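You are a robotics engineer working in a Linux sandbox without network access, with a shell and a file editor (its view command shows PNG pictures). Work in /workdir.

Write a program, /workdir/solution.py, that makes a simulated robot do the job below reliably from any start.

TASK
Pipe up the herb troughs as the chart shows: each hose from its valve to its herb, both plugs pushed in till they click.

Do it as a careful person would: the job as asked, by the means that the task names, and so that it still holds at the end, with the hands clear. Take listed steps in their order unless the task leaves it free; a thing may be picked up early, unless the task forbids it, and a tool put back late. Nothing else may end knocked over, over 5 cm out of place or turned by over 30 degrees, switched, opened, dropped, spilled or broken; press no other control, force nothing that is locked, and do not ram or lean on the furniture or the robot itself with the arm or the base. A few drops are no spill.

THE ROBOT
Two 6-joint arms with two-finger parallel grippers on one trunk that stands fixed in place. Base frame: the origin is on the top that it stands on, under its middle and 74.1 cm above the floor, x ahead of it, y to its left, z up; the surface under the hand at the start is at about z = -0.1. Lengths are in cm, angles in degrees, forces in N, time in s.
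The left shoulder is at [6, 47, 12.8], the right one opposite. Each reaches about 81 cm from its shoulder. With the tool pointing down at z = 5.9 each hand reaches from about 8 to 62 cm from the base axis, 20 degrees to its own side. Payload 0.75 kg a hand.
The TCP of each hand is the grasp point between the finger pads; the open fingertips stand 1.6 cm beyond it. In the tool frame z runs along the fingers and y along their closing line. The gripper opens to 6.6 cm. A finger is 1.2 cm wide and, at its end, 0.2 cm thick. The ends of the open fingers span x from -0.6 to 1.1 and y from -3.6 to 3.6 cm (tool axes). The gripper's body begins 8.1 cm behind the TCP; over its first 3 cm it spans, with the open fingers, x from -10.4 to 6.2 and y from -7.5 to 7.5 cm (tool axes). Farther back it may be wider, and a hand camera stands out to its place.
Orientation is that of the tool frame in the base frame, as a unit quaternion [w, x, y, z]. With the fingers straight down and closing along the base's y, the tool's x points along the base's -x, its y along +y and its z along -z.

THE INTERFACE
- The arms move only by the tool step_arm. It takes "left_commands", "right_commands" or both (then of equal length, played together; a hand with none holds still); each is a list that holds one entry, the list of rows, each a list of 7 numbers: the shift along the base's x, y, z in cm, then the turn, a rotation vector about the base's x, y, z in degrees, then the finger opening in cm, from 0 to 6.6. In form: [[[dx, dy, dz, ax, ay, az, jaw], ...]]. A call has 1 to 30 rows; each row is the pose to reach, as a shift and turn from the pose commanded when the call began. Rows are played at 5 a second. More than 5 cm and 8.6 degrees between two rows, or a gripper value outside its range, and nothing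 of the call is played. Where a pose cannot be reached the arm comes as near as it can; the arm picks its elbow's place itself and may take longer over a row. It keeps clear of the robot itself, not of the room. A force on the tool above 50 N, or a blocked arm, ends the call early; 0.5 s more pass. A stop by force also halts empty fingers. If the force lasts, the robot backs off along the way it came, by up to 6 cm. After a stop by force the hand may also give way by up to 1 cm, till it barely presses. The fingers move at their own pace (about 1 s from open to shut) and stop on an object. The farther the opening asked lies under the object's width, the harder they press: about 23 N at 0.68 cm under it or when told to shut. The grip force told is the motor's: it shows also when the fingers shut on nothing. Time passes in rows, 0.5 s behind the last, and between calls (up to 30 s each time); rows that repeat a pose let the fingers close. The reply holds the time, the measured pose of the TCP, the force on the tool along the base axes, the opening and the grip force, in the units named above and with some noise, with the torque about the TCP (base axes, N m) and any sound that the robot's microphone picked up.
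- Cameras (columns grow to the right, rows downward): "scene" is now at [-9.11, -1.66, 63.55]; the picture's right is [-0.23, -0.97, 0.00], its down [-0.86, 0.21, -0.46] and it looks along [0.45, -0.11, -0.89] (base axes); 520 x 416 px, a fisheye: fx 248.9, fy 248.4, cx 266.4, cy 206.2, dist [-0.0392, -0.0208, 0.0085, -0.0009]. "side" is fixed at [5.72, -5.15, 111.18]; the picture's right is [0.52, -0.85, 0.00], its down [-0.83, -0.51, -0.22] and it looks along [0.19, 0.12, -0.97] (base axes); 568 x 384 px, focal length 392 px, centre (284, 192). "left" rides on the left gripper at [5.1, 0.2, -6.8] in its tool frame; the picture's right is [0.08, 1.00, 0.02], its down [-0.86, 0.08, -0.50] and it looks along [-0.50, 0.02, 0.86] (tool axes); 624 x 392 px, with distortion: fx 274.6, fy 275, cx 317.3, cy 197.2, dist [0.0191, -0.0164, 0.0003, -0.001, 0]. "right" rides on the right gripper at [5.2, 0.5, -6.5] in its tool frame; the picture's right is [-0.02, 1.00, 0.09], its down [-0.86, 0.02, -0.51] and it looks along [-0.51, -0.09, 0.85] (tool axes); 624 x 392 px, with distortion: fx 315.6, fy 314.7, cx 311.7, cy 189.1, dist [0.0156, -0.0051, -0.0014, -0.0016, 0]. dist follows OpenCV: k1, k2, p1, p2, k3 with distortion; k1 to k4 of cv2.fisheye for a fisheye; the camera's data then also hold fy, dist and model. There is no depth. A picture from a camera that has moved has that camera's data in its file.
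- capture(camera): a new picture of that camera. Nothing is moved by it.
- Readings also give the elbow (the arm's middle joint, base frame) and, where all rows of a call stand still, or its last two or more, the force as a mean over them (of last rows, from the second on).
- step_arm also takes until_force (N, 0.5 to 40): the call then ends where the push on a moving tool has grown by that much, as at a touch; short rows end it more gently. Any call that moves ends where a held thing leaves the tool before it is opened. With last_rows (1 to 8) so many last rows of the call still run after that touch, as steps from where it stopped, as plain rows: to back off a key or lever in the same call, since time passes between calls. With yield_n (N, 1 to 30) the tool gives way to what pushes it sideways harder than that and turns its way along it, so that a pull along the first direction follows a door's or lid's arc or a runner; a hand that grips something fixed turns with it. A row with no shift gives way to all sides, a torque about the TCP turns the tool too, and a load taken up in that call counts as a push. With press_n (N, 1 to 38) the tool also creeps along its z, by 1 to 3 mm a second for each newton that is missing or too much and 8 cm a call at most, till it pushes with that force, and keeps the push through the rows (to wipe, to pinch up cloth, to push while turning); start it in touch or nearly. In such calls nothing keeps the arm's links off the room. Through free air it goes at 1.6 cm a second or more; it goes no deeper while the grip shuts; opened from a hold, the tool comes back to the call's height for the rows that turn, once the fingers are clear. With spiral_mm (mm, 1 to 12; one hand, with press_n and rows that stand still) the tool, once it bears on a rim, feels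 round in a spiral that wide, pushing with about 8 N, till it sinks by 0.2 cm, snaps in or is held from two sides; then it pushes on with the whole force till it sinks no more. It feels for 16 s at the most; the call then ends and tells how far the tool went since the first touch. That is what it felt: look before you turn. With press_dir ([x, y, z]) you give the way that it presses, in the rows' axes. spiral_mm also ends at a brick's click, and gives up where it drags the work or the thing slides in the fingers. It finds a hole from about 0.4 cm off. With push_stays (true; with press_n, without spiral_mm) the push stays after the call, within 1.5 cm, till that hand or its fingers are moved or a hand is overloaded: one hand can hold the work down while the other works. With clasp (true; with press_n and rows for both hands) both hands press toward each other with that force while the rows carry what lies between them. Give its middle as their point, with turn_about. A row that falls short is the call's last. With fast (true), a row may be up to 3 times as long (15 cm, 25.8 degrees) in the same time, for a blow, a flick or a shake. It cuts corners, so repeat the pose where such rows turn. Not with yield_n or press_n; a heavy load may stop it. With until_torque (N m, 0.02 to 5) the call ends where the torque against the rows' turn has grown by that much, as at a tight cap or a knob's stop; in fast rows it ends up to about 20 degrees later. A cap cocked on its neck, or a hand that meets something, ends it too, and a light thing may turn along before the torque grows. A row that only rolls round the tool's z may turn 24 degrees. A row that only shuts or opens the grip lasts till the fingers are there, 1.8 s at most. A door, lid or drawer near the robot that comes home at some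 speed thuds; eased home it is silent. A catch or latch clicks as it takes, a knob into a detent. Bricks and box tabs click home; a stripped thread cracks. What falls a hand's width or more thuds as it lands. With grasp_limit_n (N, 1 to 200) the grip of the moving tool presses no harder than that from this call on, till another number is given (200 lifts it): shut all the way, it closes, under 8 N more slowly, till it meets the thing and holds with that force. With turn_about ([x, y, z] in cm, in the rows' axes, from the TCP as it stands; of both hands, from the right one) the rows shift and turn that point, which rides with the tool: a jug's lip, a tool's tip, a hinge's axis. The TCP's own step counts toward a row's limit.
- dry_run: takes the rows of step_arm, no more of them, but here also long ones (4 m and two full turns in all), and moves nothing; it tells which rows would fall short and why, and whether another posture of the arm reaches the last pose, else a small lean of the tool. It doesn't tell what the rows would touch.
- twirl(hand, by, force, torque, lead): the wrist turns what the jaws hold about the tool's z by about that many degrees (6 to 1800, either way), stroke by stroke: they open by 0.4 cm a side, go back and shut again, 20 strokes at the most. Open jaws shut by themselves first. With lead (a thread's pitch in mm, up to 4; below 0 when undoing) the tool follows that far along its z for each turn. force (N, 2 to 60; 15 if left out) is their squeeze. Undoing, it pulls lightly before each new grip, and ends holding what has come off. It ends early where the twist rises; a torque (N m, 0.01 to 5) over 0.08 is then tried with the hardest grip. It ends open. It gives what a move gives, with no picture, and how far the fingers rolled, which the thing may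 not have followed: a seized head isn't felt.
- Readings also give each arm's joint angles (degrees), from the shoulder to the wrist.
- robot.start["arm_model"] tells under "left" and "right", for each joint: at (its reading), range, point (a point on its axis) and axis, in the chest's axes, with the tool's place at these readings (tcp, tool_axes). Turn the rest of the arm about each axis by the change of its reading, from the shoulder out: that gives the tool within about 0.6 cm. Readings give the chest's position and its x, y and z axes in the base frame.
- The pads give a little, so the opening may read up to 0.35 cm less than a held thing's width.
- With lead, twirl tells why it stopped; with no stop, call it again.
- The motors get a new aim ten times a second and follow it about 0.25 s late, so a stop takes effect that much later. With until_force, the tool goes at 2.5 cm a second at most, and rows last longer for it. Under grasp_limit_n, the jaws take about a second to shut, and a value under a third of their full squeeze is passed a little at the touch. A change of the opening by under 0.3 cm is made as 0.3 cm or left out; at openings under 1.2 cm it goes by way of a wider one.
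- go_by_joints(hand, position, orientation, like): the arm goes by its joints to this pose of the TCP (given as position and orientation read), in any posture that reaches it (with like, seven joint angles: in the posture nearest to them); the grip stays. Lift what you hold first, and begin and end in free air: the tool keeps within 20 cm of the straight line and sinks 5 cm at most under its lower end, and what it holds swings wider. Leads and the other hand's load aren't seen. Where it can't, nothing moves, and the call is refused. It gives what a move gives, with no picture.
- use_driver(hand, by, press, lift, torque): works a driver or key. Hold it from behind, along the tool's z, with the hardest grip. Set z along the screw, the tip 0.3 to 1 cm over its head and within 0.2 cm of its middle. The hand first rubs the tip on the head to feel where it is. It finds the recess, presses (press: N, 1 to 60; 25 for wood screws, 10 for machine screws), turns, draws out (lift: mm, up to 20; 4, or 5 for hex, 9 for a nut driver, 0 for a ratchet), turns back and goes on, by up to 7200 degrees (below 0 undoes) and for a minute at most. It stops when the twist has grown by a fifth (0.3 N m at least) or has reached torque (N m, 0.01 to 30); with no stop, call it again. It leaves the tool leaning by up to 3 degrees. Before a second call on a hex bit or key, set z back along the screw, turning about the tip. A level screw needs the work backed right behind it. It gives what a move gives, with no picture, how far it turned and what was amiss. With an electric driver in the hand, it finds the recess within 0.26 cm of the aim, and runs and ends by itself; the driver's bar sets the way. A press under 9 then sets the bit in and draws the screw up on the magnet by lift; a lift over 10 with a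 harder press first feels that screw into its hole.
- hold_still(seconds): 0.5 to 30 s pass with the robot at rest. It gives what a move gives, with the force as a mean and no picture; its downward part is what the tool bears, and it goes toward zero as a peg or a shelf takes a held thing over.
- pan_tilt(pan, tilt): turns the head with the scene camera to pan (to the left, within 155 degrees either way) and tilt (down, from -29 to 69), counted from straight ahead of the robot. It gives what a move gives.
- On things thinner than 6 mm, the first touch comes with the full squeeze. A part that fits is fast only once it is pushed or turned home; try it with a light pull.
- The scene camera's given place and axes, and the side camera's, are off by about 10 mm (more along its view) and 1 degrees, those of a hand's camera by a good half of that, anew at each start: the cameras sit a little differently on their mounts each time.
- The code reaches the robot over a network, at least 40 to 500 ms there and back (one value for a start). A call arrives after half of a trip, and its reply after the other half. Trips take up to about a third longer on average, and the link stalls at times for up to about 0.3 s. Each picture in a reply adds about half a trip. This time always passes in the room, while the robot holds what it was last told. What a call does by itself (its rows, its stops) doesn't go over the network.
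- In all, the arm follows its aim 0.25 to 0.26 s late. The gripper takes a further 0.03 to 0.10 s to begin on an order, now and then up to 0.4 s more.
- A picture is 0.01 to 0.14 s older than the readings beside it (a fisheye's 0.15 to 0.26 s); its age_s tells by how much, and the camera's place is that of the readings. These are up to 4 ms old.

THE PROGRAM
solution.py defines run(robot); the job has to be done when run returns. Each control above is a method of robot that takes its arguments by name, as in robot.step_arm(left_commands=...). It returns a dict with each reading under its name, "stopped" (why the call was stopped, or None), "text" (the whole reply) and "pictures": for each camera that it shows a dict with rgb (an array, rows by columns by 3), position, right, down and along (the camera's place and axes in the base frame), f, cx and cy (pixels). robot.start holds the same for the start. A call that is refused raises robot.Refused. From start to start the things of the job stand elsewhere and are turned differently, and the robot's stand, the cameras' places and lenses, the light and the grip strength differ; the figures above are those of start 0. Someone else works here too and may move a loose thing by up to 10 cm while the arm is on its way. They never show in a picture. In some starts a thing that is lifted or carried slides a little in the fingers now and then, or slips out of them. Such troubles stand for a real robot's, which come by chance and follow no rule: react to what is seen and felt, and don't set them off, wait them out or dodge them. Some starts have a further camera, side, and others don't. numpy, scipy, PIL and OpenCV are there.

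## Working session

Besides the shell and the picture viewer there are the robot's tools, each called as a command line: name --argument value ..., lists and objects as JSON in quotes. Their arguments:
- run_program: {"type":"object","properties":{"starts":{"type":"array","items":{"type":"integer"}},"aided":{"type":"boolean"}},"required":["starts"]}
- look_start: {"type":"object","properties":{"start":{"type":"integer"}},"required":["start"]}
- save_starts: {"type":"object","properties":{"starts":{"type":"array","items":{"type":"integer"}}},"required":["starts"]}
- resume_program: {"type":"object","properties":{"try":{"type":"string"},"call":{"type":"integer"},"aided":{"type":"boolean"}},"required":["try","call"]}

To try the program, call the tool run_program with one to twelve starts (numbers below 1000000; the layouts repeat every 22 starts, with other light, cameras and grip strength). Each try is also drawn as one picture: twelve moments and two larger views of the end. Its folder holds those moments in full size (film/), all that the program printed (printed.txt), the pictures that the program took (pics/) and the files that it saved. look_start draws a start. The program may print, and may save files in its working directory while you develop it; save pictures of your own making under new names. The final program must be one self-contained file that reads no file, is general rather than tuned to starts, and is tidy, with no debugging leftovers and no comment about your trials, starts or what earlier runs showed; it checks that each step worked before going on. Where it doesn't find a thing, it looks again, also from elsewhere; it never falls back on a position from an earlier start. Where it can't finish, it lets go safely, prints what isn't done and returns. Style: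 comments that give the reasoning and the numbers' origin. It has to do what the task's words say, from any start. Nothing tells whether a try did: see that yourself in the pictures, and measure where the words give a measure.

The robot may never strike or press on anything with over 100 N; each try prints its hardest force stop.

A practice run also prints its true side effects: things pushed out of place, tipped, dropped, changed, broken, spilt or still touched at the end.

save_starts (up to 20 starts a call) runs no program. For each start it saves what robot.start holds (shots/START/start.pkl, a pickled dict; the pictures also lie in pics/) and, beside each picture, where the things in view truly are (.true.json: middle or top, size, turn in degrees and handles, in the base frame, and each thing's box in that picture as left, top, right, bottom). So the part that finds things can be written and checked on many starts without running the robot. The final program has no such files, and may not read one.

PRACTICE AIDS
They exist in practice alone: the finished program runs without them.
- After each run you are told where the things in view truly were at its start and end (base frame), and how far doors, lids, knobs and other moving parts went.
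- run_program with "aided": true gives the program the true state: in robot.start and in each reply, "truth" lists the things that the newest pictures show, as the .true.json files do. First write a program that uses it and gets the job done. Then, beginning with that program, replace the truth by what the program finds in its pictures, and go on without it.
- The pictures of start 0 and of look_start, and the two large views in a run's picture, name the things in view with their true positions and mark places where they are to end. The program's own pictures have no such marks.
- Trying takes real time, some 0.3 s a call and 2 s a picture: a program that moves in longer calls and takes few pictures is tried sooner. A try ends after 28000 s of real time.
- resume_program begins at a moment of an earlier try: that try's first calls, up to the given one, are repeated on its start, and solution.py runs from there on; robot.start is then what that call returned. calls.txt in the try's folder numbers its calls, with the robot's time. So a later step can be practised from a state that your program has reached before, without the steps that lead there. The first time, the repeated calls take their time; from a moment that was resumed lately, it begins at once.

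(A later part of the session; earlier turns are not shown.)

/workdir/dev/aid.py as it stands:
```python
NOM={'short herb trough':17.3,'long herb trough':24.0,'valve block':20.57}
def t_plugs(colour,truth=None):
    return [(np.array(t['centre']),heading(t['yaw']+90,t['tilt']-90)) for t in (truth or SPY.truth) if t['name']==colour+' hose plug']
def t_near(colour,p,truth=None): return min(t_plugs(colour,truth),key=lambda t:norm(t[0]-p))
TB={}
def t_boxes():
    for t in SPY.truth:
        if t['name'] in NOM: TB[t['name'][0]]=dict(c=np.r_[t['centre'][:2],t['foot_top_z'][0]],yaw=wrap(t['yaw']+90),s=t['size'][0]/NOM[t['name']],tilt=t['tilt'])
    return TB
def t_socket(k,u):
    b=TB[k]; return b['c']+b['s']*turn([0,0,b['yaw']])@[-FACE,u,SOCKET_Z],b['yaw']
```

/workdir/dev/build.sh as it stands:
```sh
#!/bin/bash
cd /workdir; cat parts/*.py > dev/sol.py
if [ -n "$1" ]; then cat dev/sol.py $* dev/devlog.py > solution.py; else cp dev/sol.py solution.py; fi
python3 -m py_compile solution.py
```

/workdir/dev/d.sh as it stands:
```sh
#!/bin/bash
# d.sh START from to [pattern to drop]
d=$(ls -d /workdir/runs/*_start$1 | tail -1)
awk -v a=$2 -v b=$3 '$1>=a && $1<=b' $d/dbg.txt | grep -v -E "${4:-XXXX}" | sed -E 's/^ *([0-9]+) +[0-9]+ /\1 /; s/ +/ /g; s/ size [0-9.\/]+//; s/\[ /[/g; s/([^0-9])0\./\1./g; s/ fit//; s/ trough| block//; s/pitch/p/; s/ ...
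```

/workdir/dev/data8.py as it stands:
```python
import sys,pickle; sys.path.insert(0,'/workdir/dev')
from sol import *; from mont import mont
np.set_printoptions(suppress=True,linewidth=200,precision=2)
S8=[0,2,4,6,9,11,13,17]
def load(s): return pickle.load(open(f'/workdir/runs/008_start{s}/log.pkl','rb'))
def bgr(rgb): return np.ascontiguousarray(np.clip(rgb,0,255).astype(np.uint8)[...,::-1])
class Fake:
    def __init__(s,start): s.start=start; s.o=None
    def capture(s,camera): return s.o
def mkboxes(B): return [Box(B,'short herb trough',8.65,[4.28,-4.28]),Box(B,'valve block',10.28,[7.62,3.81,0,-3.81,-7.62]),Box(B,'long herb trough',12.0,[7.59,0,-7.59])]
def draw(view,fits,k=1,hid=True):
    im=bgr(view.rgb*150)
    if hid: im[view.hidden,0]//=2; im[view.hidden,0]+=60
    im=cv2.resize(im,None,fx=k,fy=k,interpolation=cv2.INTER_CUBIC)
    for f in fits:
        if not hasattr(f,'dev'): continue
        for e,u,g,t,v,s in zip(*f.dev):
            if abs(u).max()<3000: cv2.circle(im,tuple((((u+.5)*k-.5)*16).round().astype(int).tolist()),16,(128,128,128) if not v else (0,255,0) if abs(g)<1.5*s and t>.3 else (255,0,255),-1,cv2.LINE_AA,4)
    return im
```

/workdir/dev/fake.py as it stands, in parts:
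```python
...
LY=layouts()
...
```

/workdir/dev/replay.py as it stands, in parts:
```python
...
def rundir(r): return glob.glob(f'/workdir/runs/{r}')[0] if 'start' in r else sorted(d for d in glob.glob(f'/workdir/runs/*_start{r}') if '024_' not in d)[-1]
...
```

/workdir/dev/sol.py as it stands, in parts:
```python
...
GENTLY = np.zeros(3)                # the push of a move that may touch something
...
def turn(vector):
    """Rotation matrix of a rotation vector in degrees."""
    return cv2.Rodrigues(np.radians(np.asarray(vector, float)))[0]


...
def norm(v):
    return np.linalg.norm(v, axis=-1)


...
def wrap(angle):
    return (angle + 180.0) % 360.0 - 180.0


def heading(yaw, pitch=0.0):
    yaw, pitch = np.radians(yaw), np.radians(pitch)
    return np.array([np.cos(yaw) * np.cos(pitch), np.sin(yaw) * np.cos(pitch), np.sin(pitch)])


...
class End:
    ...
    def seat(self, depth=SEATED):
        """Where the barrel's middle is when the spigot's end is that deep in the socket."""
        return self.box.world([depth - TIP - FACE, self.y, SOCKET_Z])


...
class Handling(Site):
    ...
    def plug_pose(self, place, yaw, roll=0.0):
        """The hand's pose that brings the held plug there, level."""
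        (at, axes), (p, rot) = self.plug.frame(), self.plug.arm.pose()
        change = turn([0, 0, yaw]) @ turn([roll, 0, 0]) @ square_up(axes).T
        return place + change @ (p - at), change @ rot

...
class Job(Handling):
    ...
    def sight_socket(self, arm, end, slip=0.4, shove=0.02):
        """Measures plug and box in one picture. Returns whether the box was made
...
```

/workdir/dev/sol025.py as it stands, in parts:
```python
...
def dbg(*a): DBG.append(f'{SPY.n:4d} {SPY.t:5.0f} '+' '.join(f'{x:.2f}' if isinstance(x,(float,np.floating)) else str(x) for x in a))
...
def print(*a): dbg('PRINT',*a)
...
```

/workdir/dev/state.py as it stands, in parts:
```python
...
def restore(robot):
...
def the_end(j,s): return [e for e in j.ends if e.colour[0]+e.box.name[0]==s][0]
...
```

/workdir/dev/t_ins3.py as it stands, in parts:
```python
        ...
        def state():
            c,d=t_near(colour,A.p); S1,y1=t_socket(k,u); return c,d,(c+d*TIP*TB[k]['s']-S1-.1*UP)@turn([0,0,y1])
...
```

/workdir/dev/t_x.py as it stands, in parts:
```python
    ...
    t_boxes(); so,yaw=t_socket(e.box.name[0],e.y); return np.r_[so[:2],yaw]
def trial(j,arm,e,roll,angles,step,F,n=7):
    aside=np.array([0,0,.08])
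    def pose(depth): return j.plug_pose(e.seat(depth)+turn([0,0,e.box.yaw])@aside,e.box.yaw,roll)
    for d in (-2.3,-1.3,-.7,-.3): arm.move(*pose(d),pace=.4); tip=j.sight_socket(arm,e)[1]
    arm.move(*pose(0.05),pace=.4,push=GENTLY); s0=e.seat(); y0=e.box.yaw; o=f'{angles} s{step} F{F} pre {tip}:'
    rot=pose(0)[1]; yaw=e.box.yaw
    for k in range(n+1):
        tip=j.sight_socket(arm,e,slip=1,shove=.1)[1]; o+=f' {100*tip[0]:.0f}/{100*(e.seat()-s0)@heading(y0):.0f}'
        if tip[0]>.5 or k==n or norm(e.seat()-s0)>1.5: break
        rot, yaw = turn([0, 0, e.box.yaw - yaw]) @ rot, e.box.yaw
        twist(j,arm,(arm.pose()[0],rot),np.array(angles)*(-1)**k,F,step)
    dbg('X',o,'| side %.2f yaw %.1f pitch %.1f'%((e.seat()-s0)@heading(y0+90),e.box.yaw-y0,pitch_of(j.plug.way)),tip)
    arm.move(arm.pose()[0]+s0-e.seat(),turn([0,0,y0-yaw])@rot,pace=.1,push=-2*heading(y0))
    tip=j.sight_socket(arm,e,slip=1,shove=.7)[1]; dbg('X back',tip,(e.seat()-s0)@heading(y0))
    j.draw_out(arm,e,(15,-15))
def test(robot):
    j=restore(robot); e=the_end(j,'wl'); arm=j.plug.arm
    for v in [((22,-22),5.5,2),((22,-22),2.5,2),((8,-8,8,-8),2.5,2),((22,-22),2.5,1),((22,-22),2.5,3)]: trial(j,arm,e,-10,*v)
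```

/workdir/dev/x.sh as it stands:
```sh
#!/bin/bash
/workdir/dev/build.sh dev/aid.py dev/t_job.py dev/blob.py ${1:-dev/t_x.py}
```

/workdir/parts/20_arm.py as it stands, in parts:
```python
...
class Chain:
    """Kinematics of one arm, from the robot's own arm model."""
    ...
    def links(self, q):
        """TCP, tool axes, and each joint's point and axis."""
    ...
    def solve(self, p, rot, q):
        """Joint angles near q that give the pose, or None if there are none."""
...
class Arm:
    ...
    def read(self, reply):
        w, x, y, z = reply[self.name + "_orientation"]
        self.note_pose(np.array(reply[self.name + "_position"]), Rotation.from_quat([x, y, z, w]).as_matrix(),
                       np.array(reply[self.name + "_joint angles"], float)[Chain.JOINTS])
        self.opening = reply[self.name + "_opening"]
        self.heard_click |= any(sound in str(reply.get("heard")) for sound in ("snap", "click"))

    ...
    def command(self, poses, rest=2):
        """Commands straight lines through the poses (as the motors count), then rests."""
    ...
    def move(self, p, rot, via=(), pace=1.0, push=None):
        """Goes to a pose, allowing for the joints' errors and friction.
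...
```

```bash
cd /workdir && cp dev/t_x.py dev/t_x1.py && python3 - <<'E'
s=open('dev/t_x1.py').read()
s=s[:s.index('def trial')]+'''
def test(robot):
    j=restore(robot); e=the_end(j,'wl'); arm=j.plug.arm; roll=-10
    aside=np.array([0,0,.08])
    def pose(depth): return j.plug_pose(e.seat(depth)+turn([0,0,e.box.yaw])@aside,e.box.yaw,roll)
    for d in (-3.5,-2.3,-1.3,-.7,-.3): arm.move(*pose(d),pace=.4); tip=j.sight_socket(arm,e)[1]
    arm.move(*pose(0.0),pace=.4,push=GENTLY); s0=e.seat(); y0=e.box.yaw; R=turn([0,0,y0]); p0=arm.chain.pose(arm.q_read)[0]
    dbg('X fr',arm.friction.state.T,arm.q_read,arm.way)
    for F in (0,1,2,3,4,5,6,8,10,12,14):
        q=arm.q_read; tcp,_,points,axes=arm.chain.links(q)
        lead=arm.friction.lead(q,arm.way)+np.cross(axes,tcp-points)@(F*heading(y0))/arm.STIFFNESS
        arm.command([arm.chain.pose(q+lead)]); p1=arm.chain.pose(arm.q_read)[0]
        r=robot.hold_still(seconds=6); arm.read(r); p2=arm.chain.pose(arm.q_read)[0]
        tip=j.sight_socket(arm,e,slip=1,shove=.2)[1]
        dbg('X',F,'p',(p1-p0)@R,'creep %.3f'%((p2-p1)@R)[0],'F',(np.array(r['right_contact_force'])@R).round(1),'tip',tip,'box %.2f'%((e.seat()-s0)@R)[0],'dq',(q+lead-arm.q_read)[:5])
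'''
open('dev/t_x.py','w').write(s)
E
dev/x.sh
```

```text
(no output)
```

resume_program --try "025_start39" --call 283 --aided true

```text
start 39: the program ran to its end; ended at 512 s after 44 calls; force stops 0; side effects: drip white hose b is still touched; picture: runs/028_start39/film.png
truly, at the start (base frame, cm): drip hose with red plugs middle [28.3, 36.8, 0.2]; red hose plug middle [39.4, 34.3, 0.5], turned -131.0 degrees; red hose plug middle [37.7, 28.3, 0.5], turned -112.0 degrees; drip hose with blue plugs middle [30.4, 14.7, 0.2]; blue hose plug middle [37.2, 26.1, 0.5], turned -58.0 degrees; blue hose plug middle [44.6, 12.9, 0.5], turned -77.0 degrees; drip hose with yellow plugs middle [26.6, -2.3, 0.2]; yellow hose plug middle [34.9, 7.6, 0.5], turned -64.0 degrees; yellow hose plug middle [39.4, -1.8, 0.5], turned -64.0 degrees; drip hose with white plugs middle [20.5, -4.3, 0.3]; white hose plug middle [32.9, -1.2, 0.6], turned -98.0 degrees; white hose plug middle [30.9, -12.6, 0.5], turned -108.0 degrees; drip hose with orange plugs middle [18.2, -15.5, 0.2]; orange hose plug middle [29.6, -15.2, 0.5], turned -119.0 degrees; orange hose plug middle [28.9, -23.4, 0.5], turned -104.0 degrees; long herb trough middle [44.3, -24.7, 6.3], turned -88.0 degrees
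truly, at the end (base frame, cm): drip hose with red plugs middle [28.3, 36.8, 0.2]; red hose plug middle [39.4, 34.3, 0.5], turned -131.0 degrees; red hose plug middle [37.7, 28.3, 0.5], turned -112.0 degrees; drip hose with blue plugs middle [30.4, 14.7, 0.2]; blue hose plug middle [37.2, 26.1, 0.5], turned -58.0 degrees; blue hose plug middle [44.6, 12.9, 0.5], turned -77.0 degrees; drip hose with yellow plugs middle [26.6, -2.3, 0.2]; yellow hose plug middle [34.9, 7.6, 0.5], turned -64.0 degrees; yellow hose plug middle [39.4, -1.8, 0.5], turned -64.0 degrees; drip hose with white plugs middle [27.7, -16.8, 3.3]; white hose plug middle [32.8, -2.0, 0.6], turned -43.0 degrees; white hose plug middle [41.6, -23.7, 5.5], turned -96.0 degrees; drip hose with orange plugs middle [41.2, -17.9, 1.1]; orange hose plug middle [56.1, -16.6, 0.7], turned -160.0 degrees; orange hose plug middle [41.9, -31.4, 4.3], turned -96.0 degrees; long herb trough middle [48.3, -24.5, 6.3], turned -95.0 degrees
```

```bash
cd /workdir && grep -h -v -E ' fit | sight ' $(ls -d runs/*_start39 | tail -1)/dbg.txt
```

```text
  11   425 X fr [[ 0.11  0.3   0.36  0.03  0.2   0.04]
 [ 0.    0.76  0.01  0.   -0.    0.  ]
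 [ 0.    1.54 -0.03  0.6   0.65  0.  ]
 [ 0.16  0.22 -0.52  0.11  0.2  -0.09]] [ 55.66   9.03 122.1  -52.24  45.63  88.92] [-1.  1. -1. -1. -1. -1.]
  14   432 X 0 p [ 0.06  0.05 -0.02] creep -0.000 F [-7.6 -9.8  2. ] tip [-0.11  0.1   0.01] box 0.05 dq [ 0.11 -0.17 -0.65 -0.18  0.08]
  17   440 X 1 p [ 0.12  0.2  -0.03] creep 0.000 F [ -6.9 -10.3   1.7] tip [-0.12  0.13  0.02] box 0.15 dq [ 0.02 -0.24 -0.64 -0.22  0.08]
  20   448 X 2 p [0.19 0.28 0.01] creep 0.000 F [-7.8 -8.6  1.7] tip [-0.11  0.15  0.05] box 0.18 dq [-0.16 -0.19 -0.76 -0.34 -0.  ]
  23   456 X 3 p [0.34 0.38 0.01] creep 0.000 F [-7.2 -9.9 -0.3] tip [-0.11  0.16  0.06] box 0.29 dq [-0.08 -0.21 -0.71 -0.66  0.08]
  26   464 X 4 p [0.46 0.43 0.08] creep 0.000 F [-6.5 -9.1  0.7] tip [-0.1   0.15  0.1 ] box 0.41 dq [-0.2  -0.22 -0.83 -0.63  0.03]
  29   472 X 5 p [0.56 0.5  0.12] creep 0.000 F [-8.  -9.6  0.3] tip [-0.09  0.14  0.14] box 0.52 dq [-0.32 -0.18 -1.   -0.64  0.1 ]
  32   480 X 6 p [0.82 0.54 0.21] creep 0.000 F [-7.5 -8.4 -0.3] tip [-0.1   0.11  0.21] box 0.76 dq [-0.34 -0.32 -0.77 -0.83  0.02]
  35   488 X 8 p [1.21 0.68 0.37] creep -0.001 F [-6.4 -8.1 -1.3] tip [-0.09  0.1   0.23] box 1.19 dq [-0.38 -0.44 -0.8  -0.67  0.09]
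  38   496 X 10 p [1.85 0.72 0.72] creep 0.009 F [-8.1 -8.4 -1.4] tip [-0.09  0.11  0.24] box 1.74 dq [-0.27 -0.33 -0.64 -1.25  0.02]
  41   504 X 12 p [2.7  0.65 0.95] creep 0.000 F [-8.3 -6.1 -1. ] tip [-0.08  0.09  0.3 ] box 2.50 dq [-0.22 -0.6  -0.9  -0.76  0.18]
  44   512 X 14 p [3.85 0.56 1.4 ] creep 0.000 F [-7.  -5.9 -0.1] tip [-0.03  0.19  0.81] box 3.67 dq [-0.06 -0.63 -0.73 -0.64  0.38]
  44   512 END cpu 2.69 pics 16
```

```bash
cd /workdir && cat > dev/lay2.py <<'E'
import json,glob,numpy as np,sys
sys.path.insert(0,'/workdir/dev')
from fake import *
ALL={}
for s in range(22):
    B=dict(LY.get(s,{}))
    for f in glob.glob(f'/workdir/shots/{s}/**/*.true.json',recursive=True)+glob.glob(f'/workdir/shots/{s+22}/**/*.true.json',recursive=True):
        d=json.load(open(f)); d=d if isinstance(d,list) else d.get('things',d)
        for t in d:
            if t['name'] in('short herb trough','long herb trough','valve block'): B.setdefault(t['name'][0],(t['centre'],wrap(t['yaw']+90),t['size']))
    ALL[s]=B
if __name__=='__main__':
  for s,B in ALL.items():
    o=f'{s:2d}'
    for k,h,sh in (('s',8.5,-47),('v',9.6,0),('l',11.8,47)):
        if k not in B: o+=f' {k} ?'+' '*20; continue
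        c,y,_=B[k]; o+=f' {k}({c[0]:.0f},{c[1]:3.0f};{y:3.0f})'
        if sh: o+=' far %2.0f-%2.0f'%tuple(sorted(norm(np.array(c[:2])+w*h*heading(y+90)[:2]-[6,sh]) for w in(1,-1)))
    print(o)
E
python3 dev/lay2.py
```

```text
 0 s(43, 21;-61) far 70-85 v(47, -1;-18) l(47,-28; 29) far 74-98
 1 s(45, 28;  4) far 78-92 v ?                     l ?                    
 2 s(54, 24;  8) far 79-92 v(54,  0;  0) l(52,-29;-11) far 80-98
 3 s(47, 27;-14) far 77-93 v ?                     l(51,-27; -9) far 78-96
 4 s(48, 25; 27) far 79-88 v(50, -2;  5) l(52,-30;-15) far 82-98
 5 s(49, 24;  6) far 76-90 v ?                     l(49,-25; 42) far 72-96
 6 s(55, 24;-25) far 78-95 v(52, -0; -5) l(55,-30;-61) far 91-93
 7 s(50, 30;-27) far 80-97 v ?                     l(53,-18;-13) far 73-89
 8 s(53, 22;  1) far 77-91 v(51, -0;  4) l ?                    
 9 s(53, 23;  9) far 78-91 v(59, -3; 13) l(51,-32; 20) far 79-102
10 s ?                     v ?                     l(52,-26; 23) far 75-98
11 s(50, 27;  1) far 79-94 v(50,  2;-24) l(55,-23; 52) far 74-97
12 s ?                     v(51, -2;  1) l(45,-32; 10) far 77-99
13 s(44, 27; -2) far 76-91 v(43,  6;  9) l(49,-22; 53) far 71-93
14 s ?                     v(48, -2;-12) l ?                    
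15 s ?                     v ?                     l(48,-20; 31) far 67-91
16 s(50, 25;  3) far 77-91 v(48, -3;  2) l ?                    
17 s(52, 24;-20) far 77-93 v(58,  1;-44) l(44,-25;  2) far 71-92
18 s ?                     v(49,  3;  4) l ?                    
19 s ?                     v ?                     l(51,-23;-20) far 77-91
20 s ?                     v(47,  1;  8) l ?                    
21 s(57, 26;-30) far 81-98 v ?                     l ?                    
```

```bash
cd /workdir && cat > dev/mv2.py <<'E'
import sys; sys.path.insert(0,'/workdir/dev')
from replay import *
for r in sys.argv[2:]:
    last={}; out={}
    for e in pickle.load(open(rundir(r)+'/log.pkl','rb'))['log'][:int(sys.argv[1])]:
        for t in e.get('o',{}).get('truth',[]):
            if t['name'] in('short herb trough','long herb trough','valve block'):
                v=np.r_[t['centre'],t['yaw']+90,t['tilt']]; k=t['name'][0]
                if k not in last or (abs(v-last[k])>[.25,.25,.05,1.5,.5]).any(): out.setdefault(k,[]).append(f"{e['n']}:"+','.join(f'{x:g}' for x in v)); last[k]=v
    print(r); [print(' ',k,*v[:14]) for k,v in out.items()]
E
python3 dev/mv2.py 300 025_start39; python3 dev/mv2.py 3000 023_start39; grep -E 'CONNECT|work_in ->' runs/023_start39/dbg.txt | cut -c1-70; python3 dev/ins.py 23 39
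```

```text
025_start39
  l 1:44.3,-24.7,6.3,2,0 174:44.4,-25.2,6.3,1,0 199:44.5,-24.5,6.3,-3,0 294:44.8,-24.4,6.3,-3,0 297:45.1,-24.4,6.3,-4,0
  s 22:52.4,24.2,6.1,-20,0
  v 30:58.5,0.8,4.5,-44,0 150:58.7,0.5,4.5,-43,0 152:59.2,0.3,4.5,-40,0 154:59.7,0,4.5,-38,0 156:60.2,-0.3,4.5,-35,0 158:60.7,-0.5,4.5,-33,0 160:61.2,-0.7,4.5,-31,0 162:61.7,-1.1,4.5,-28,0 164:62.2,-1.2,4.5,-26,0 166:62.6,-1.5,4.5,-24,0 168:63,-1.7,4.5,-21,0 170:63.5,-1.8,4.5,-19,0 172:63.9,-2,4.5,-16,0 174:64.3,-2.2,4.5,-14,0
023_start39
  l 1:44.3,-24.7,6.3,2,0
  s 22:52.4,24.2,6.1,-20,0 211:52.5,24.2,6.1,-21,1 213:52.5,24.3,6.1,-21,0
  v 30:58.5,0.8,4.5,-44,0
  64    84  CONNECT the orange plug at the long trough -7.59
  84   105   work_in -> False
 112   149   work_in -> False
 130   168   work_in -> False
 153   202  CONNECT the blue plug at the valve block 0.00
 174   235   work_in -> True
 196   265  CONNECT the blue plug at the short trough 4.28
 223   313   work_in -> True
 247   343  CONNECT the yellow plug at the long trough 7.59
 277   397   work_in -> True
 298   424  CONNECT the white plug at the long trough 0.00
 325   468   work_in -> True
 347   497  CONNECT the red plug at the short trough -4.28
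 442   629  CONNECT the red plug at the short trough -4.28
 468   671   work_in -> True
 766  1115  CONNECT the orange plug at the long trough -7.59
 786  1137   work_in -> False
 813  1183   work_in -> True
_start39
  66 ol r28 r-10 (10,318) (35,3) -34 -23 -13 -7 -2 -2  F 0 False
  84 ol r28 r-10 (-21,-69) (-18,3) -34 -21 -12 -6 -2 -2 -2 -3 -2 -3 -3  F 6.5 False
  112 ol r28 r-10 (8,-52) (-3,-27) -35 -23 -13 -6 -2 -2  F 0 False
  155 bv l28 r10 (-10,343) (8,19) -35 -24 -14 -7 1 4 6 in(-3,6) F 2.5 
  198 bs l28 r0 (1,321) (2,-38) -38 -23 -12 -7 2 3 3 4 4 6 in(3,9) F 3.5 
  249 yl r35 r0 (10,295) (7,23) -35 -23 -12 -7 1 1 1 1 4 4 5 in(0,14) F 6.5 
  300 wl r35 r-10 (-4,296) (-7,6) -35 -22 -12 -7 2 3 3 4 6 in(8,10) F 3.5 
  444 rs l28 r0 (27,274) (-1,-23) -35 -23 -12 -7 3 4 5 5 8 in(1,11) F 3.5 
  768 ol r28 r-10 (2,313) (6,3) -35 -22 -13 -7 -1 -2  F 0 False
  786 ol r28 r-10 (56,-33) (-19,-12) -34 -22 -14 -7 2 3 4 4 5 6 in(8,12) F 3.5 
```

View /workdir/runs/026_start39/film.png

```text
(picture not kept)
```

```bash
cd /workdir
for n in 026 027 028; do mv runs/${n}_start39 runs/${n}_x39; done; dev/d.sh 39 120 162 'Plug|moveerr'; python3 dev/replay.py 39 54 56 62 64 >/dev/null
```

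```text
122 CONNECT the orange plug at the valve -7.62 (np.float64(3.5159463235329724), np.int64(40), 3.0)
124 p48 valve ok .89/130 z.9 err [-.2 -.25 -.27 -1.46]
124 sight [-3.78 .02 2.96] true [-3.96 .17 2.88] y 0 p 0
126 p49 valve ok .96/139 z.6 err [-.21 -.26 -.27 -1.43]
126 sight [-3.42 .11 -.25] true [-3.61 .2 -.32] y -1 p 0
128 p50 valve ok 1.00/134 z.6 err [-.2 -.26 -.27 -1.37]
128 sight [-2.38 -.05 -.35] true [-2.48 .08 -.42] y 0 p 0
130 p51 valve ok .99/126 z.3 err [-.21 -.27 -.27 -1.35]
130 sight [-1.45 -.09 .09] true [-1.56 -.01 .08] y 0 p 0
132 p52 valve ok .98/120 z.4 err [-.21 -.27 -.27 -1.33]
132 sight [-.78 -.06 .03] true [-.93 .05 -.02] y 0 p 0
132 work_in roll 40
137 p53 valve ok .99/113 z.5 err [-.22 -.29 -.28 -1.21]
137 sight [-.01 .05 .02] true [-.01 .1 -.02] y 0 p 0
137 twist [10, -20] 2.50
139 p54 valve ok .98/113 z.8 err [-.18 -.28 -.28 -1.06]
139 sight [.01 -.01 .04] true [-.01 .1 -.02] y 0 p 0
139 twist [10, -20] 3.50
141 p55 valve ok .98/113 z.1 err [-.18 -.28 -.28 -1.06]
141 sight [.14 -.05 .05] true [.14 .1 .02] y 0 p 1
141 twist [10, -20] 3.50
143 p56 valve ok .99/109 z.4 err [-.18 -.29 -.28 -.95]
143 sight [.3 -.08 .07] true [.35 -.01 .02] y -1 p 1
143 twist [10, -20] 3.50
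145 p57 valve ok 1.00/109 z.4 err [-.15 -.29 -.28 -.82]
145 sight [.32 -.09 .08] true [.42 .1 .02] y 0 p 1
145 twist [10, -20] 4.50
147 p58 valve ok .98/110 z.4 err [-.13 -.32 -.28 -.73]
147 sight [.35 -.11 .09] true [.49 .03 .02] y 0 p 1
147 twist [10, -20] 5.50
149 p59 valve ok .97/106 z2.1 err [-.3 -.29 -.28 -1.23]
149 sight [.52 -.03 .06] true [.5 .05 .02] y -2 p 1
149 twist [10, -20] 5.50
151 p60 valve ok .94/107 z1.3 err [-.37 -.26 -.28 -.72]
151 sight [.59 -. .06] true [.57 .02 .02] y -1 p 1
151 twist [10, -20] 5.50
153 p61 valve ok .80/96 z3.8 err [-.7 -.32 -.28 -2.74]
153 sight [.99 .18 .04] true [.59 .06 .06] y -4 p 2
153 twist [10, -20] 4.50
155 p62 valve NO .23/90 z1.7 err [-1.2 -.02 -.28 -4.74]
155 sight [1.82 .14 .07] unseen true [.52 . .06] y -5 p 2
155 twist [10, -20] 4.50
157 p63 valve NO .17/76 z1.0 err [-1.7 .28 -.28 -7.74]
157 sight [2.62 .09 .07] unseen true [.39 .04 .06] y -8 p 2
157 twist [10, -20] 4.50
159 p64 valve NO .18/67 z.9 err [-2.2 .48 -.28 -9.75]
159 sight [3.47 .07 .06] unseen true [.44 -.1 .02] y -10 p 1
159 twist [10, -20] 4.50
161 p65 valve NO .20/59 z1.3 err [-2.7 .68 -.28 -11.75]
161 sight [4.23 .15 .07] unseen true [.37 -.03 .02] y -11 p 1
161 twist [10, -20] 4.50
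```

View /workdir/view/a.png

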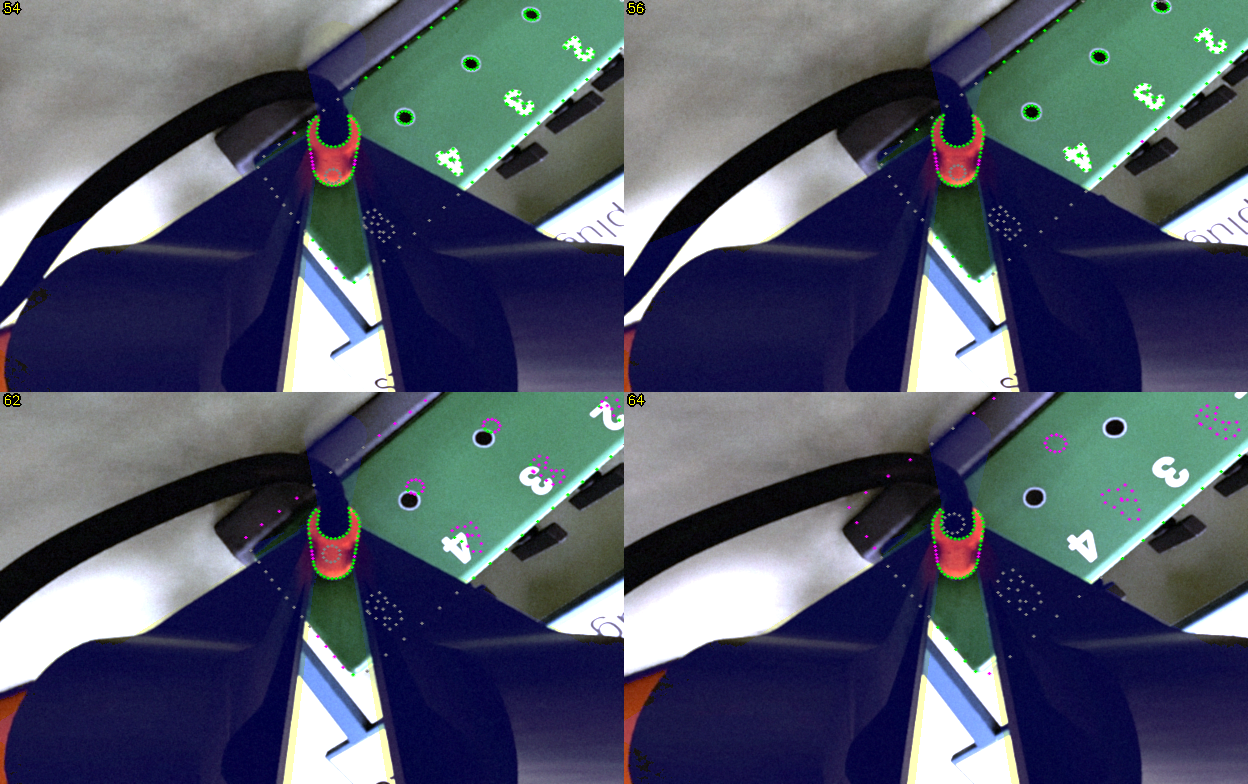

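```bash
cd /workdir && cat > dev/slide.py <<'E'
import sys,re; sys.path.insert(0,'/workdir/dev')
from replay import *
for d in sorted(sum([glob.glob(f'/workdir/runs/{int(r):03d}_start*') for r in sys.argv[1:]],[])):
    T={}
    for e in pickle.load(open(d+'/log.pkl','rb'))['log']:
        for t in e.get('o',{}).get('truth',[]):
            if t['name'] in('short herb trough','long herb trough','valve block'): T.setdefault(t['name'][0],[]).append((e['n'],np.r_[t['centre'][:2],t['yaw']*.13]))
    at=lambda k,n:([v for m,v in T[k] if m<=n] or [T[k][0][1]])[-1]
    out={}; k=None
    for l in open(d+'/dbg.txt'):
        w=l.split()
        if 'CONNECT' in l: k=w[8][0]; c=w[4][0]; n0=int(w[0]); F=0
        if ' twist ' in l: F=max(F,float(w[-1]))
        if 'work_in ->' in l and k in T:
            n=int(w[0]); out.setdefault(k,[]).append(f"{c}[{np.linalg.norm(at(k,n0)-T[k][0][1]):.1f}]F{F:g}:{np.linalg.norm(at(k,n)-at(k,n0)):.1f}{w[-1][0]}"); n0=n; F=0
    for k,v in out.items():
        if any('[0.0]' not in x for x in v): print(d[-11:],k,*v[:12])
E
python3 dev/slide.py 21 22 23 25
```

```text
021_start24 v w[0.0]F0:0.4T y[0.4]F0:0.3T b[0.7]F0:0.2T o[0.9]F0:0.1F o[1.0]F0:1.3F
021_start24 s b[0.0]F0:0.1T r[0.1]F0:0.0T
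021_start26 l o[0.0]F0:0.0T y[0.0]F0:0.1T w[0.1]F0:0.0T
021_start26 v o[0.0]F0:0.0T y[0.0]F0:0.1T w[0.1]F0:0.1T b[0.2]F0:1.6F r[1.8]F0:1.0T b[1.4]F0:1.1F
021_start28 v w[0.0]F0:0.1T b[0.1]F0:0.0T o[0.1]F0:0.0T
021_start28 s b[0.0]F0:0.1T r[0.1]F0:0.0T
021_start31 v y[0.0]F0:1.4F y[1.4]F0:0.7F y[2.1]F0:0.0F y[2.1]F0:0.0T w[2.1]F0:0.5F
021_start31 l y[0.0]F0:0.4T w[0.4]F0:1.6F
021_start31 s b[0.0]F0:0.8F b[0.8]F0:1.8F b[2.6]F0:1.4F b[3.9]F0:1.4F b[5.3]F0:1.1F b[6.4]F0:0.1F
022_start24 v w[0.0]F0:0.1T y[0.1]F0:0.4T b[0.3]F0:0.2T r[0.4]F0:0.0T o[0.4]F0:0.1T
022_start24 s b[0.0]F0:0.1T r[0.1]F0:0.1T
023_start22 v y[0.0]F5.5:0.0T o[0.0]F3.5:0.0T w[0.0]F2.5:0.0T b[0.1]F5.5:0.1F b[0.1]F6.5:0.1F b[0.2]F2.5:0.0F b[0.2]F6.5:0.1F b[0.3]F6.5:0.0F b[0.3]F6.5:0.1F b[0.4]F6.5:0.0F b[0.4]F0:0.0F b[0.4]F6.5:0.0F
023_start22 s b[0.0]F7.5:0.5T r[0.5]F2.5:0.0T
023_start31 v y[0.0]F11.5:1.5T w[2.4]F2.5:0.0T r[2.4]F0:0.0F r[2.4]F2.5:2.7F o[5.0]F2.5:0.0T
023_start31 s r[0.5]F0:0.8F r[0.9]F2.5:0.8F r[1.7]F1.5:0.7F r[2.4]F0:0.5F r[2.9]F2.5:0.7F r[3.6]F0:0.7F r[4.2]F0:0.4F r[4.6]F1.5:0.9F
023_start39 l o[0.0]F0:0.0F o[0.0]F6.5:0.0F o[0.0]F0:0.0F y[0.0]F6.5:0.1T w[0.1]F3.5:0.0T o[0.1]F0:0.0F o[0.1]F3.5:0.0T
023_start39 s b[0.0]F3.5:0.2T r[0.2]F3.5:0.1T
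025_start39 l o[0.0]F4.5:0.0T w[0.7]F3.5:1.0F w[1.5]F5.5:1.1F w[2.4]F3.5:0.7F y[3.1]F3.5:0.6F y[3.7]F3.5:0.7F y[4.3]F1.5:0.6F y[4.8]F2.5:0.6F y[5.3]F3.5:0.5F y[5.8]F2.5:0.6F w[6.4]F4.5:0.7F w[6.7]F3.5:1.0F
025_start39 v o[0.0]F5.5:7.6F o[7.6]F3.5:0.9S b[8.4]F4.5:0.3F b[8.7]F5.5:0.6F b[9.1]F4.5:0.6F b[9.7]F0:0.3F b[9.9]F2.5:0.2F b[10.1]F6.5:1.5S
```

```bash
cd /workdir && python3 dev/state.py 025_start39 67 && python3 - <<'E'
s=open('dev/t_x1.py').read()
s=s[:s.index('def trial')]+'''
def test(robot):
  j=restore(robot); e=the_end(j,'wl'); arm=j.plug.arm; roll=-10
  aside=np.array([0,0.7,0])
  def pose(depth): return j.plug_pose(e.seat(depth)+turn([0,0,e.box.yaw])@aside,e.box.yaw,roll)
  for rep in range(2):
    for d in (-3.5,-2.3,-1.3,-.7,-.3): arm.move(*pose(d),pace=.4); tip=j.sight_socket(arm,e)[1]
    R=turn([0,0,e.box.yaw]); dbg('X free',(np.array(robot.hold_still(seconds=1)['right_contact_force'])@R).round(1))
    arm.move(*pose(-0.05),pace=.4,push=GENTLY); s0=e.seat(); y0=e.box.yaw; p0=arm.chain.pose(arm.q_read)[0]
    for F in (2,4,5,6,7,8,9,10,12,14):
        q=arm.q_read; tcp,_,points,axes=arm.chain.links(q)
        lead=arm.friction.lead(q,arm.way)+np.cross(axes,tcp-points)@(F*heading(y0))/arm.STIFFNESS
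        arm.command([arm.chain.pose(q+lead)]); p1=arm.chain.pose(arm.q_read)[0]
        r=robot.hold_still(seconds=1); arm.read(r)
        tip=j.sight_socket(arm,e,slip=1,shove=.2)[1]
        dbg('X',F,'p',(p1-p0)@R,'F',(np.array(r['right_contact_force'])@R).round(1),'tip',tip,'box %.2f'%((e.seat()-s0)@R)[0])
        if ((e.seat()-s0)@R)[0]>.6: break
'''
open('dev/t_x.py','w').write(s)
E
dev/x.sh
```

```text
ok ('orange', 'right')
```

resume_program --try "025_start39" --call 67 --aided true

```text
start 39: the program ran to its end; ended at 168 s after 84 calls; force stops 0; side effects: drip orange hose b is still touched; picture: runs/029_start39/film.png
truly, at the start (base frame, cm): drip hose with red plugs middle [28.3, 36.8, 0.2]; red hose plug middle [39.4, 34.3, 0.5], turned -131.0 degrees; red hose plug middle [37.7, 28.3, 0.5], turned -112.0 degrees; drip hose with blue plugs middle [30.4, 14.7, 0.2]; blue hose plug middle [37.2, 26.1, 0.5], turned -58.0 degrees; blue hose plug middle [44.6, 12.9, 0.5], turned -77.0 degrees; drip hose with yellow plugs middle [26.6, -2.3, 0.2]; yellow hose plug middle [34.9, 7.6, 0.5], turned -64.0 degrees; yellow hose plug middle [39.4, -1.8, 0.5], turned -64.0 degrees; drip hose with white plugs middle [20.5, -4.3, 0.3]; white hose plug middle [32.9, -1.2, 0.6], turned -98.0 degrees; white hose plug middle [30.9, -12.6, 0.5], turned -108.0 degrees; drip hose with orange plugs middle [18.2, -15.5, 0.2]; orange hose plug middle [29.6, -15.2, 0.5], turned -119.0 degrees; orange hose plug middle [28.9, -23.4, 0.5], turned -104.0 degrees; long herb trough middle [44.3, -24.7, 6.3], turned -88.0 degrees
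truly, at the end (base frame, cm): drip hose with red plugs middle [28.3, 36.8, 0.2]; red hose plug middle [39.4, 34.3, 0.5], turned -131.0 degrees; red hose plug middle [37.7, 28.3, 0.5], turned -112.0 degrees; drip hose with blue plugs middle [30.4, 14.7, 0.2]; blue hose plug middle [37.2, 26.1, 0.5], turned -58.0 degrees; blue hose plug middle [44.6, 12.9, 0.5], turned -77.0 degrees; drip hose with yellow plugs middle [26.6, -2.3, 0.2]; yellow hose plug middle [34.9, 7.6, 0.5], turned -64.0 degrees; yellow hose plug middle [39.4, -1.8, 0.5], turned -64.0 degrees; drip hose with white plugs middle [20.5, -4.3, 0.3]; white hose plug middle [32.9, -1.2, 0.6], turned -98.0 degrees; white hose plug middle [30.9, -12.5, 0.5], turned -106.0 degrees; drip hose with orange plugs middle [23.4, -21.7, 1.7]; orange hose plug middle [31.8, -14.2, 0.5], turned -81.0 degrees; orange hose plug middle [37.5, -24.0, 4.3], turned -89.0 degrees; long herb trough middle [44.4, -24.7, 6.3], turned -89.0 degrees
```

```bash
cd /workdir && cat > dev/xo.sh <<'E'
#!/bin/bash
# shows the newest (resumed) run's output and renames its folder
d=$(ls -d /workdir/runs/* | tail -1); grep -h -v -E "${1:- fit | sight |moveerr}" $d/dbg.txt | cut -c1-220; [[ $d == *start* ]] && mv $d ${d/_start/_x}; true
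E
chmod +x dev/xo.sh; dev/xo.sh
```

```text
  11    97 X free [-2.1 -1.8  2.6]
  15   101 X 2 p [ 0.01  0.05 -0.03] F [-9.9 -8.4 -0.9] tip [-0.19  0.81 -0.08] box 0.06
  18   104 X 4 p [ 0.02  0.05 -0.03] F [-12.8  -5.9   2.4] tip [-0.18  0.8  -0.09] box 0.04
  21   107 X 5 p [ 0.03  0.05 -0.03] F [-14.2  -7.7   0.9] tip [-0.2   0.82 -0.09] box 0.05
  24   110 X 6 p [ 0.06  0.11 -0.01] F [-16.4 -10.9   0.1] tip [-0.19  0.89 -0.09] box 0.05
  27   113 X 7 p [ 0.07  0.16 -0.  ] F [-16.9 -10.7  -0.4] tip [-0.19  0.94 -0.08] box 0.06
  30   116 X 8 p [0.08 0.2  0.02] F [-19.5 -12.1  -0.7] tip [-0.2   0.98 -0.09] box 0.07
  33   119 X 9 p [0.1  0.25 0.01] F [-23.9 -12.4   0.8] tip [-0.18  1.01 -0.11] box 0.05
  36   122 X 10 p [0.1  0.27 0.01] F [-25.2 -13.4   1. ] tip [-0.2   1.06 -0.11] box 0.05
  39   124 X 12 p [0.11 0.29 0.01] F [-25.8  -9.2   2.7] tip [-0.19  1.08 -0.11] box 0.04
  42   128 X 14 p [0.17 0.38 0.05] F [-26.9 -10.6   0.3] tip [-0.16  1.09 -0.09] box 0.12
  53   137 X free [-6.  -5.9  0.7]
  57   141 X 2 p [0.01 0.02 0.  ] F [-8.8 -7.3  0.6] tip [-0.17  0.77 -0.08] box -0.01
  60   144 X 4 p [0.02 0.02 0.01] F [-10.3  -8.   -0.3] tip [-0.17  0.78 -0.08] box 0.02
  63   147 X 5 p [0.03 0.07 0.01] F [-13.9  -9.5   0.5] tip [-0.21  0.86 -0.07] box 0.03
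  66   150 X 6 p [0.03 0.08 0.02] F [-12.8  -9.1  -0.4] tip [-0.2   0.88 -0.07] box 0.03
  69   153 X 7 p [0.05 0.08 0.04] F [-16.5  -9.6   0.6] tip [-0.2   0.88 -0.07] box 0.03
  72   156 X 8 p [0.06 0.07 0.05] F [-17.  -10.5  -0.9] tip [-0.2   0.88 -0.07] box 0.03
  75   159 X 9 p [0.07 0.07 0.06] F [-18.3 -10.7  -1.5] tip [-0.2   0.89 -0.07] box 0.03
  78   162 X 10 p [0.09 0.06 0.05] F [-20.7 -12.4  -0.1] tip [-0.19  0.9  -0.07] box 0.02
  81   165 X 12 p [0.11 0.08 0.1 ] F [-23.1 -11.9  -1.6] tip [-0.19  0.94 -0.04] box 0.01
  84   168 X 14 p [0.11 0.08 0.12] F [-24.3 -10.7  -1.5] tip [-0.18  0.94 -0.03] box 0.02
  84   168 END cpu 5.10 pics 30
```

```bash
cd /workdir && python3 - <<'E'
s=open('dev/t_x.py').read()
s=s.replace("for rep in range(2)","for rep in range(4)").replace("(2,4,5,6,7,8,9,10,12,14)","((8,14,16,18,20,22,24) if rep==0 else (2,4,7,10,14,16,18,20))").replace(">.6: break",">.45: break").replace("[0,0.7,0]","[0,0.5,0]")
open('dev/t_x.py','w').write(s)
E
dev/x.sh
```

```text
(no output)
```

resume_program --try "025_start39" --call 67 --aided true

```text
start 39: the program ran to its end; ended at 173 s after 90 calls; force stops 0; side effects: drip orange hose b is still touched; picture: runs/030_start39/film.png
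truly, at the start (base frame, cm): drip hose with red plugs middle [28.3, 36.8, 0.2]; red hose plug middle [39.4, 34.3, 0.5], turned -131.0 degrees; red hose plug middle [37.7, 28.3, 0.5], turned -112.0 degrees; drip hose with blue plugs middle [30.4, 14.7, 0.2]; blue hose plug middle [37.2, 26.1, 0.5], turned -58.0 degrees; blue hose plug middle [44.6, 12.9, 0.5], turned -77.0 degrees; drip hose with yellow plugs middle [26.6, -2.3, 0.2]; yellow hose plug middle [34.9, 7.6, 0.5], turned -64.0 degrees; yellow hose plug middle [39.4, -1.8, 0.5], turned -64.0 degrees; drip hose with white plugs middle [20.5, -4.3, 0.3]; white hose plug middle [32.9, -1.2, 0.6], turned -98.0 degrees; white hose plug middle [30.9, -12.6, 0.5], turned -108.0 degrees; drip hose with orange plugs middle [18.2, -15.5, 0.2]; orange hose plug middle [29.6, -15.2, 0.5], turned -119.0 degrees; orange hose plug middle [28.9, -23.4, 0.5], turned -104.0 degrees; long herb trough middle [44.3, -24.7, 6.3], turned -88.0 degrees
truly, at the end (base frame, cm): drip hose with red plugs middle [28.3, 36.8, 0.2]; red hose plug middle [39.4, 34.3, 0.5], turned -131.0 degrees; red hose plug middle [37.7, 28.3, 0.5], turned -112.0 degrees; drip hose with blue plugs middle [30.4, 14.7, 0.2]; blue hose plug middle [37.2, 26.1, 0.5], turned -58.0 degrees; blue hose plug middle [44.6, 12.9, 0.5], turned -77.0 degrees; drip hose with yellow plugs middle [26.6, -2.3, 0.2]; yellow hose plug middle [34.9, 7.6, 0.5], turned -64.0 degrees; yellow hose plug middle [39.4, -1.8, 0.5], turned -64.0 degrees; drip hose with white plugs middle [20.5, -4.4, 0.3]; white hose plug middle [32.9, -1.2, 0.6], turned -99.0 degrees; white hose plug middle [31.0, -11.9, 0.5], turned -102.0 degrees; drip hose with orange plugs middle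 [28.3, -20.9, 1.8]; orange hose plug middle [36.1, -11.9, 0.5], turned -73.0 degrees; orange hose plug middle [42.7, -23.9, 5.0], turned -94.0 degrees; long herb trough middle [49.6, -24.6, 6.3], turned -94.0 degrees
```

```bash
cd /workdir && dev/xo.sh
```

```text
  11    96 X free [-6.4 -5.   1.5]
  15   100 X 8 p [0.01 0.01 0.  ] F [-19.5  -9.6   1.9] tip [-0.18  0.61 -0.03] box 0.02
  18   103 X 14 p [0.13 0.11 0.07] F [-26.6 -11.1  -0.7] tip [-0.11  0.62  0.02] box 0.07
  21   106 X 16 p [0.38 0.34 0.31] F [-24.9  -7.9  -2.1] tip [-0.14  0.64  0.24] box 0.34
  24   109 X 18 p [2.01 0.53 1.46] F [-8.7 -5.6  1.1] tip [-0.11  0.58  1.44] box 1.96
  35   120 X free [-5.4 -6.6  2.6]
  39   124 X 2 p [0.11 0.05 0.02] F [-8.5 -8.1  2. ] tip [-0.17  0.52 -0.1 ] box 0.13
  42   127 X 4 p [0.43 0.21 0.13] F [-7.6 -5.1  1.9] tip [-0.15  0.63 -0.  ] box 0.43
  45   130 X 7 p [0.99 0.16 0.49] F [-8.6 -6.7  0.5] tip [-0.14  0.59  0.36] box 0.98
  56   140 X free [-6.  -6.8  1. ]
  60   144 X 2 p [0.11 0.13 0.07] F [-8.1 -8.3 -0.7] tip [-0.14  0.72  0.13] box 0.16
  63   147 X 4 p [0.39 0.25 0.23] F [-10.   -6.5   1.3] tip [-0.17  0.83  0.28] box 0.44
  66   150 X 7 p [0.98 0.38 0.59] F [-9.8 -7.7  1.3] tip [-0.14  0.87  0.64] box 1.00
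  77   160 X free [-6.4 -8.2  0.4]
  81   164 X 2 p [ 0.02  0.01 -0.  ] F [-8.3 -7.9 -0.1] tip [-0.19  0.58 -0.  ] box 0.02
  84   167 X 4 p [ 0.09 -0.02  0.11] F [-8.6 -6.9 -1.2] tip [-0.2   0.56  0.07] box 0.10
  87   170 X 7 p [ 0.45 -0.12  0.33] F [-7.4 -6.1 -1.3] tip [-0.16  0.41  0.31] box 0.44
  90   173 X 10 p [ 1.21 -0.26  0.81] F [-7.8 -7.  -0.8] tip [-0.15  0.3   0.78] box 1.13
  90   173 END cpu 5.93 pics 34
```

```bash
cd /workdir
cat > dev/kfit.py <<'E'
import sys; sys.path.insert(0,'/workdir/dev')
from replay import *; from sol import *
np.set_printoptions(precision=0,suppress=True)
for r in sys.argv[1:]:
    D=pickle.load(open(rundir(r)+'/log.pkl','rb'))
    for a in('left','right'):
        ch=Chain(D['start']['arm_model'][a],np.array(D['start']['chest position'])); aim=None; X=[];Y=[];Ld=[]
        for e in D['log']:
            o=e.get('o',{})
            if e['call']=='go_by_joints' and e['kw']['hand']==a:
                w,x,y,z=e['kw']['orientation']; aim=np.array(e['kw']['position']),Rotation.from_quat([x,y,z,w]).as_matrix()
            if e['call']=='step_arm' and a+'_commands' in e['kw'] and aim:
                row=np.array(e['kw'][a+'_commands'][0][-1]); aim=aim[0]+row[:3],turn(row[3:6])@aim[1]
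                if o.get('stopped') or any('out of' in k for k in o): aim=None; continue
                w,x,y,z=o[a+'_orientation']; q=ch.solve(np.array(o[a+'_position']),Rotation.from_quat([x,y,z,w]).as_matrix(),np.array(o[a+'_joint angles'])[Chain.JOINTS])
                qc=ch.solve(*aim,q)
                if qc is None: continue
                tcp,_,P,A=ch.links(q); X.append(qc-q); Y.append(-(np.cross(A,tcp-P)@o[a+'_contact_force']+100*A@o[a+'_moment'])); Ld.append(np.cross(A,P[5]-P)[:,2]/50)
        X,Y,Ld=map(np.array,(X,Y,Ld))
        fit=[np.linalg.lstsq(np.c_[X[:,j],Ld[:,j],np.ones(len(X))],Y[:,j],rcond=None) for j in range(6)]
        print(r,a,len(X),'K',np.array([f[0][0] for f in fit]),'load',np.array([f[0][1] for f in fit[1:3]]),'res',np.array([np.std(Y[:,j]-np.c_[X[:,j],Ld[:,j],np.ones(len(X))]@fit[j][0]) for j in range(6)]),'sd',Y.std(0))
E
python3 dev/kfit.py 025_start28 025_start39
```

```text
025_start28 left 160 K [ 119.   74.  542.   16. -168.    2.] load [ 82. -57.] res [ 69. 102. 126.  28. 150.   6.] sd [ 71. 120. 254.  33. 157.   6.]
025_start28 right 170 K [ 436.   35.  612.  -16. -114.    3.] load [ -58. -534.] res [112. 118. 159.  34. 247.   4.] sd [199. 124. 354.  35. 250.   4.]
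025_start39 left 134 K [ 22. 113. 296.  12.  -9.   1.] load [133. 491.] res [ 95. 150. 211.  44. 164.   6.] sd [ 95. 187. 305.  45. 177.   6.]
025_start39 right 1097 K [273. 102. 407.  -2. -88.  -0.] load [ -21. -246.] res [ 89. 129. 165.  24. 157.   4.] sd [111. 170. 252.  24. 161.   4.]
```

```bash
cd /workdir && python3 - <<'E'
import sys; sys.path.insert(0,'/workdir/dev')
from replay import *; from sol import *
np.set_printoptions(precision=2,suppress=True)
S=pickle.load(open('runs/025_start39/log.pkl','rb'))['start']; a='right'
ch=Chain(S['arm_model'][a],np.array(S['chest position']))
L=[e for e in pickle.load(open('runs/029_x39/log.pkl','rb'))['log'] if e['call']=='hold_still']
for part in (L[1:11],L[12:]):
    T=[]
    for e in part:
        o=e['o']; q=np.array(o[a+'_joint angles'])[Chain.JOINTS]; tcp,_,P,A=ch.links(q)
        T.append(np.r_[-(np.cross(A,tcp-P)@o[a+'_contact_force']),-100*A@o[a+'_moment']])
    sl=np.polyfit([2,4,5,6,7,8,9,10,12,14],np.array(T),1)[0]; print(sl[:6],sl[6:],'cmd',np.cross(A,tcp-P)@heading(2))
E
```

```text
[-28.01  -5.49 -42.95 -16.99 -14.91  -0.  ] [ 2.58 -5.04 -5.04 -0.74 -5.63  0.15] cmd [-23.7   -4.56 -23.34 -11.85  -5.19  -0.  ]
[-22.25 -14.86 -46.41 -17.02 -15.09  -0.  ] [ 0.83 -2.97 -2.97 -0.67 -2.69  0.61] cmd [-23.56  -4.46 -23.14 -12.26  -5.6   -0.  ]
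```

```bash
cd /workdir && cat dev/t_k.py; grep -l "" runs/01[0-9]*/printed.txt | while read f; do cmp -s <(tail -c 300 dev/t_k.py) /dev/null; grep -q "$(sed -n 3p dev/t_k.py | cut -c1-30 | sed 's/[][]/./g')" $(dirname $f)/solution.py && echo $f; done
```

```text
def test(robot):
    arms=[Arm(robot,'left'),Arm(robot,'right')]; rng=np.random.default_rng(0)
    for A in arms:
        A.jaw=0; A.move([32,A.side*38,28],attitude(0,10)); A.anchor()
    for A,p,R in ((arms[0],[44,-2,1.0],attitude(0,35,-15)),(arms[1],[43,-33,1.0],attitude(-10,35))):
        p=np.array(p); A.move(p+UP*3,R,via=[(p+UP*15,R)]); A.move(p-UP*2.5,R,pace=.3,free=False); print(SPY.n,A.p,A.force)
        q0=A.chain.solve(*A.aim,A.q)
        for j,a in enumerate((1.2,1.2,1.2,2.5,2.5,4)):
            for s in (1,-1,1,-1,0):
                q=q0.copy(); q[j]+=s*a; A.command([A.chain.pose(q)],rest=4)
        print(SPY.n)
        A.move([32,A.side*38,28],attitude(0,10),via=[(p+UP*15,R)])
    A=arms[1]; A.move([38,-29,14],attitude(0,25)); robot.capture(camera='right'); b=t_boxes()['l']; Q=turn([0,0,b['yaw']]); R=attitude(b['yaw']+90,0)
    for x in (-2.5,-4.4):
        p=b['c']+b['s']*Q@[x,-4,9.2]+UP*1.6; A.move(p+UP*3,R,via=[(p+UP*8,R)])
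        for z in np.arange(1,-3,-.5):
            A.move(p+UP*z,R,pace=.3,free=False); print(z,A.p-p,A.force[2])
        robot.capture(camera='right'); A.move(p+UP*8,R)
runs/010_start2/printed.txt
runs/011_start2/printed.txt
runs/011_start24/printed.txt
runs/011_start46/printed.txt
runs/013_start24/printed.txt
runs/013_start46/printed.txt
runs/014_start46/printed.txt
runs/015_start24/printed.txt
runs/015_start46/printed.txt
runs/015_start68/printed.txt
runs/016_start24/printed.txt
runs/017_start24/printed.txt
runs/018_start24/printed.txt
runs/018_start46/printed.txt
runs/019_start24/printed.txt
runs/019_start90/printed.txt
```

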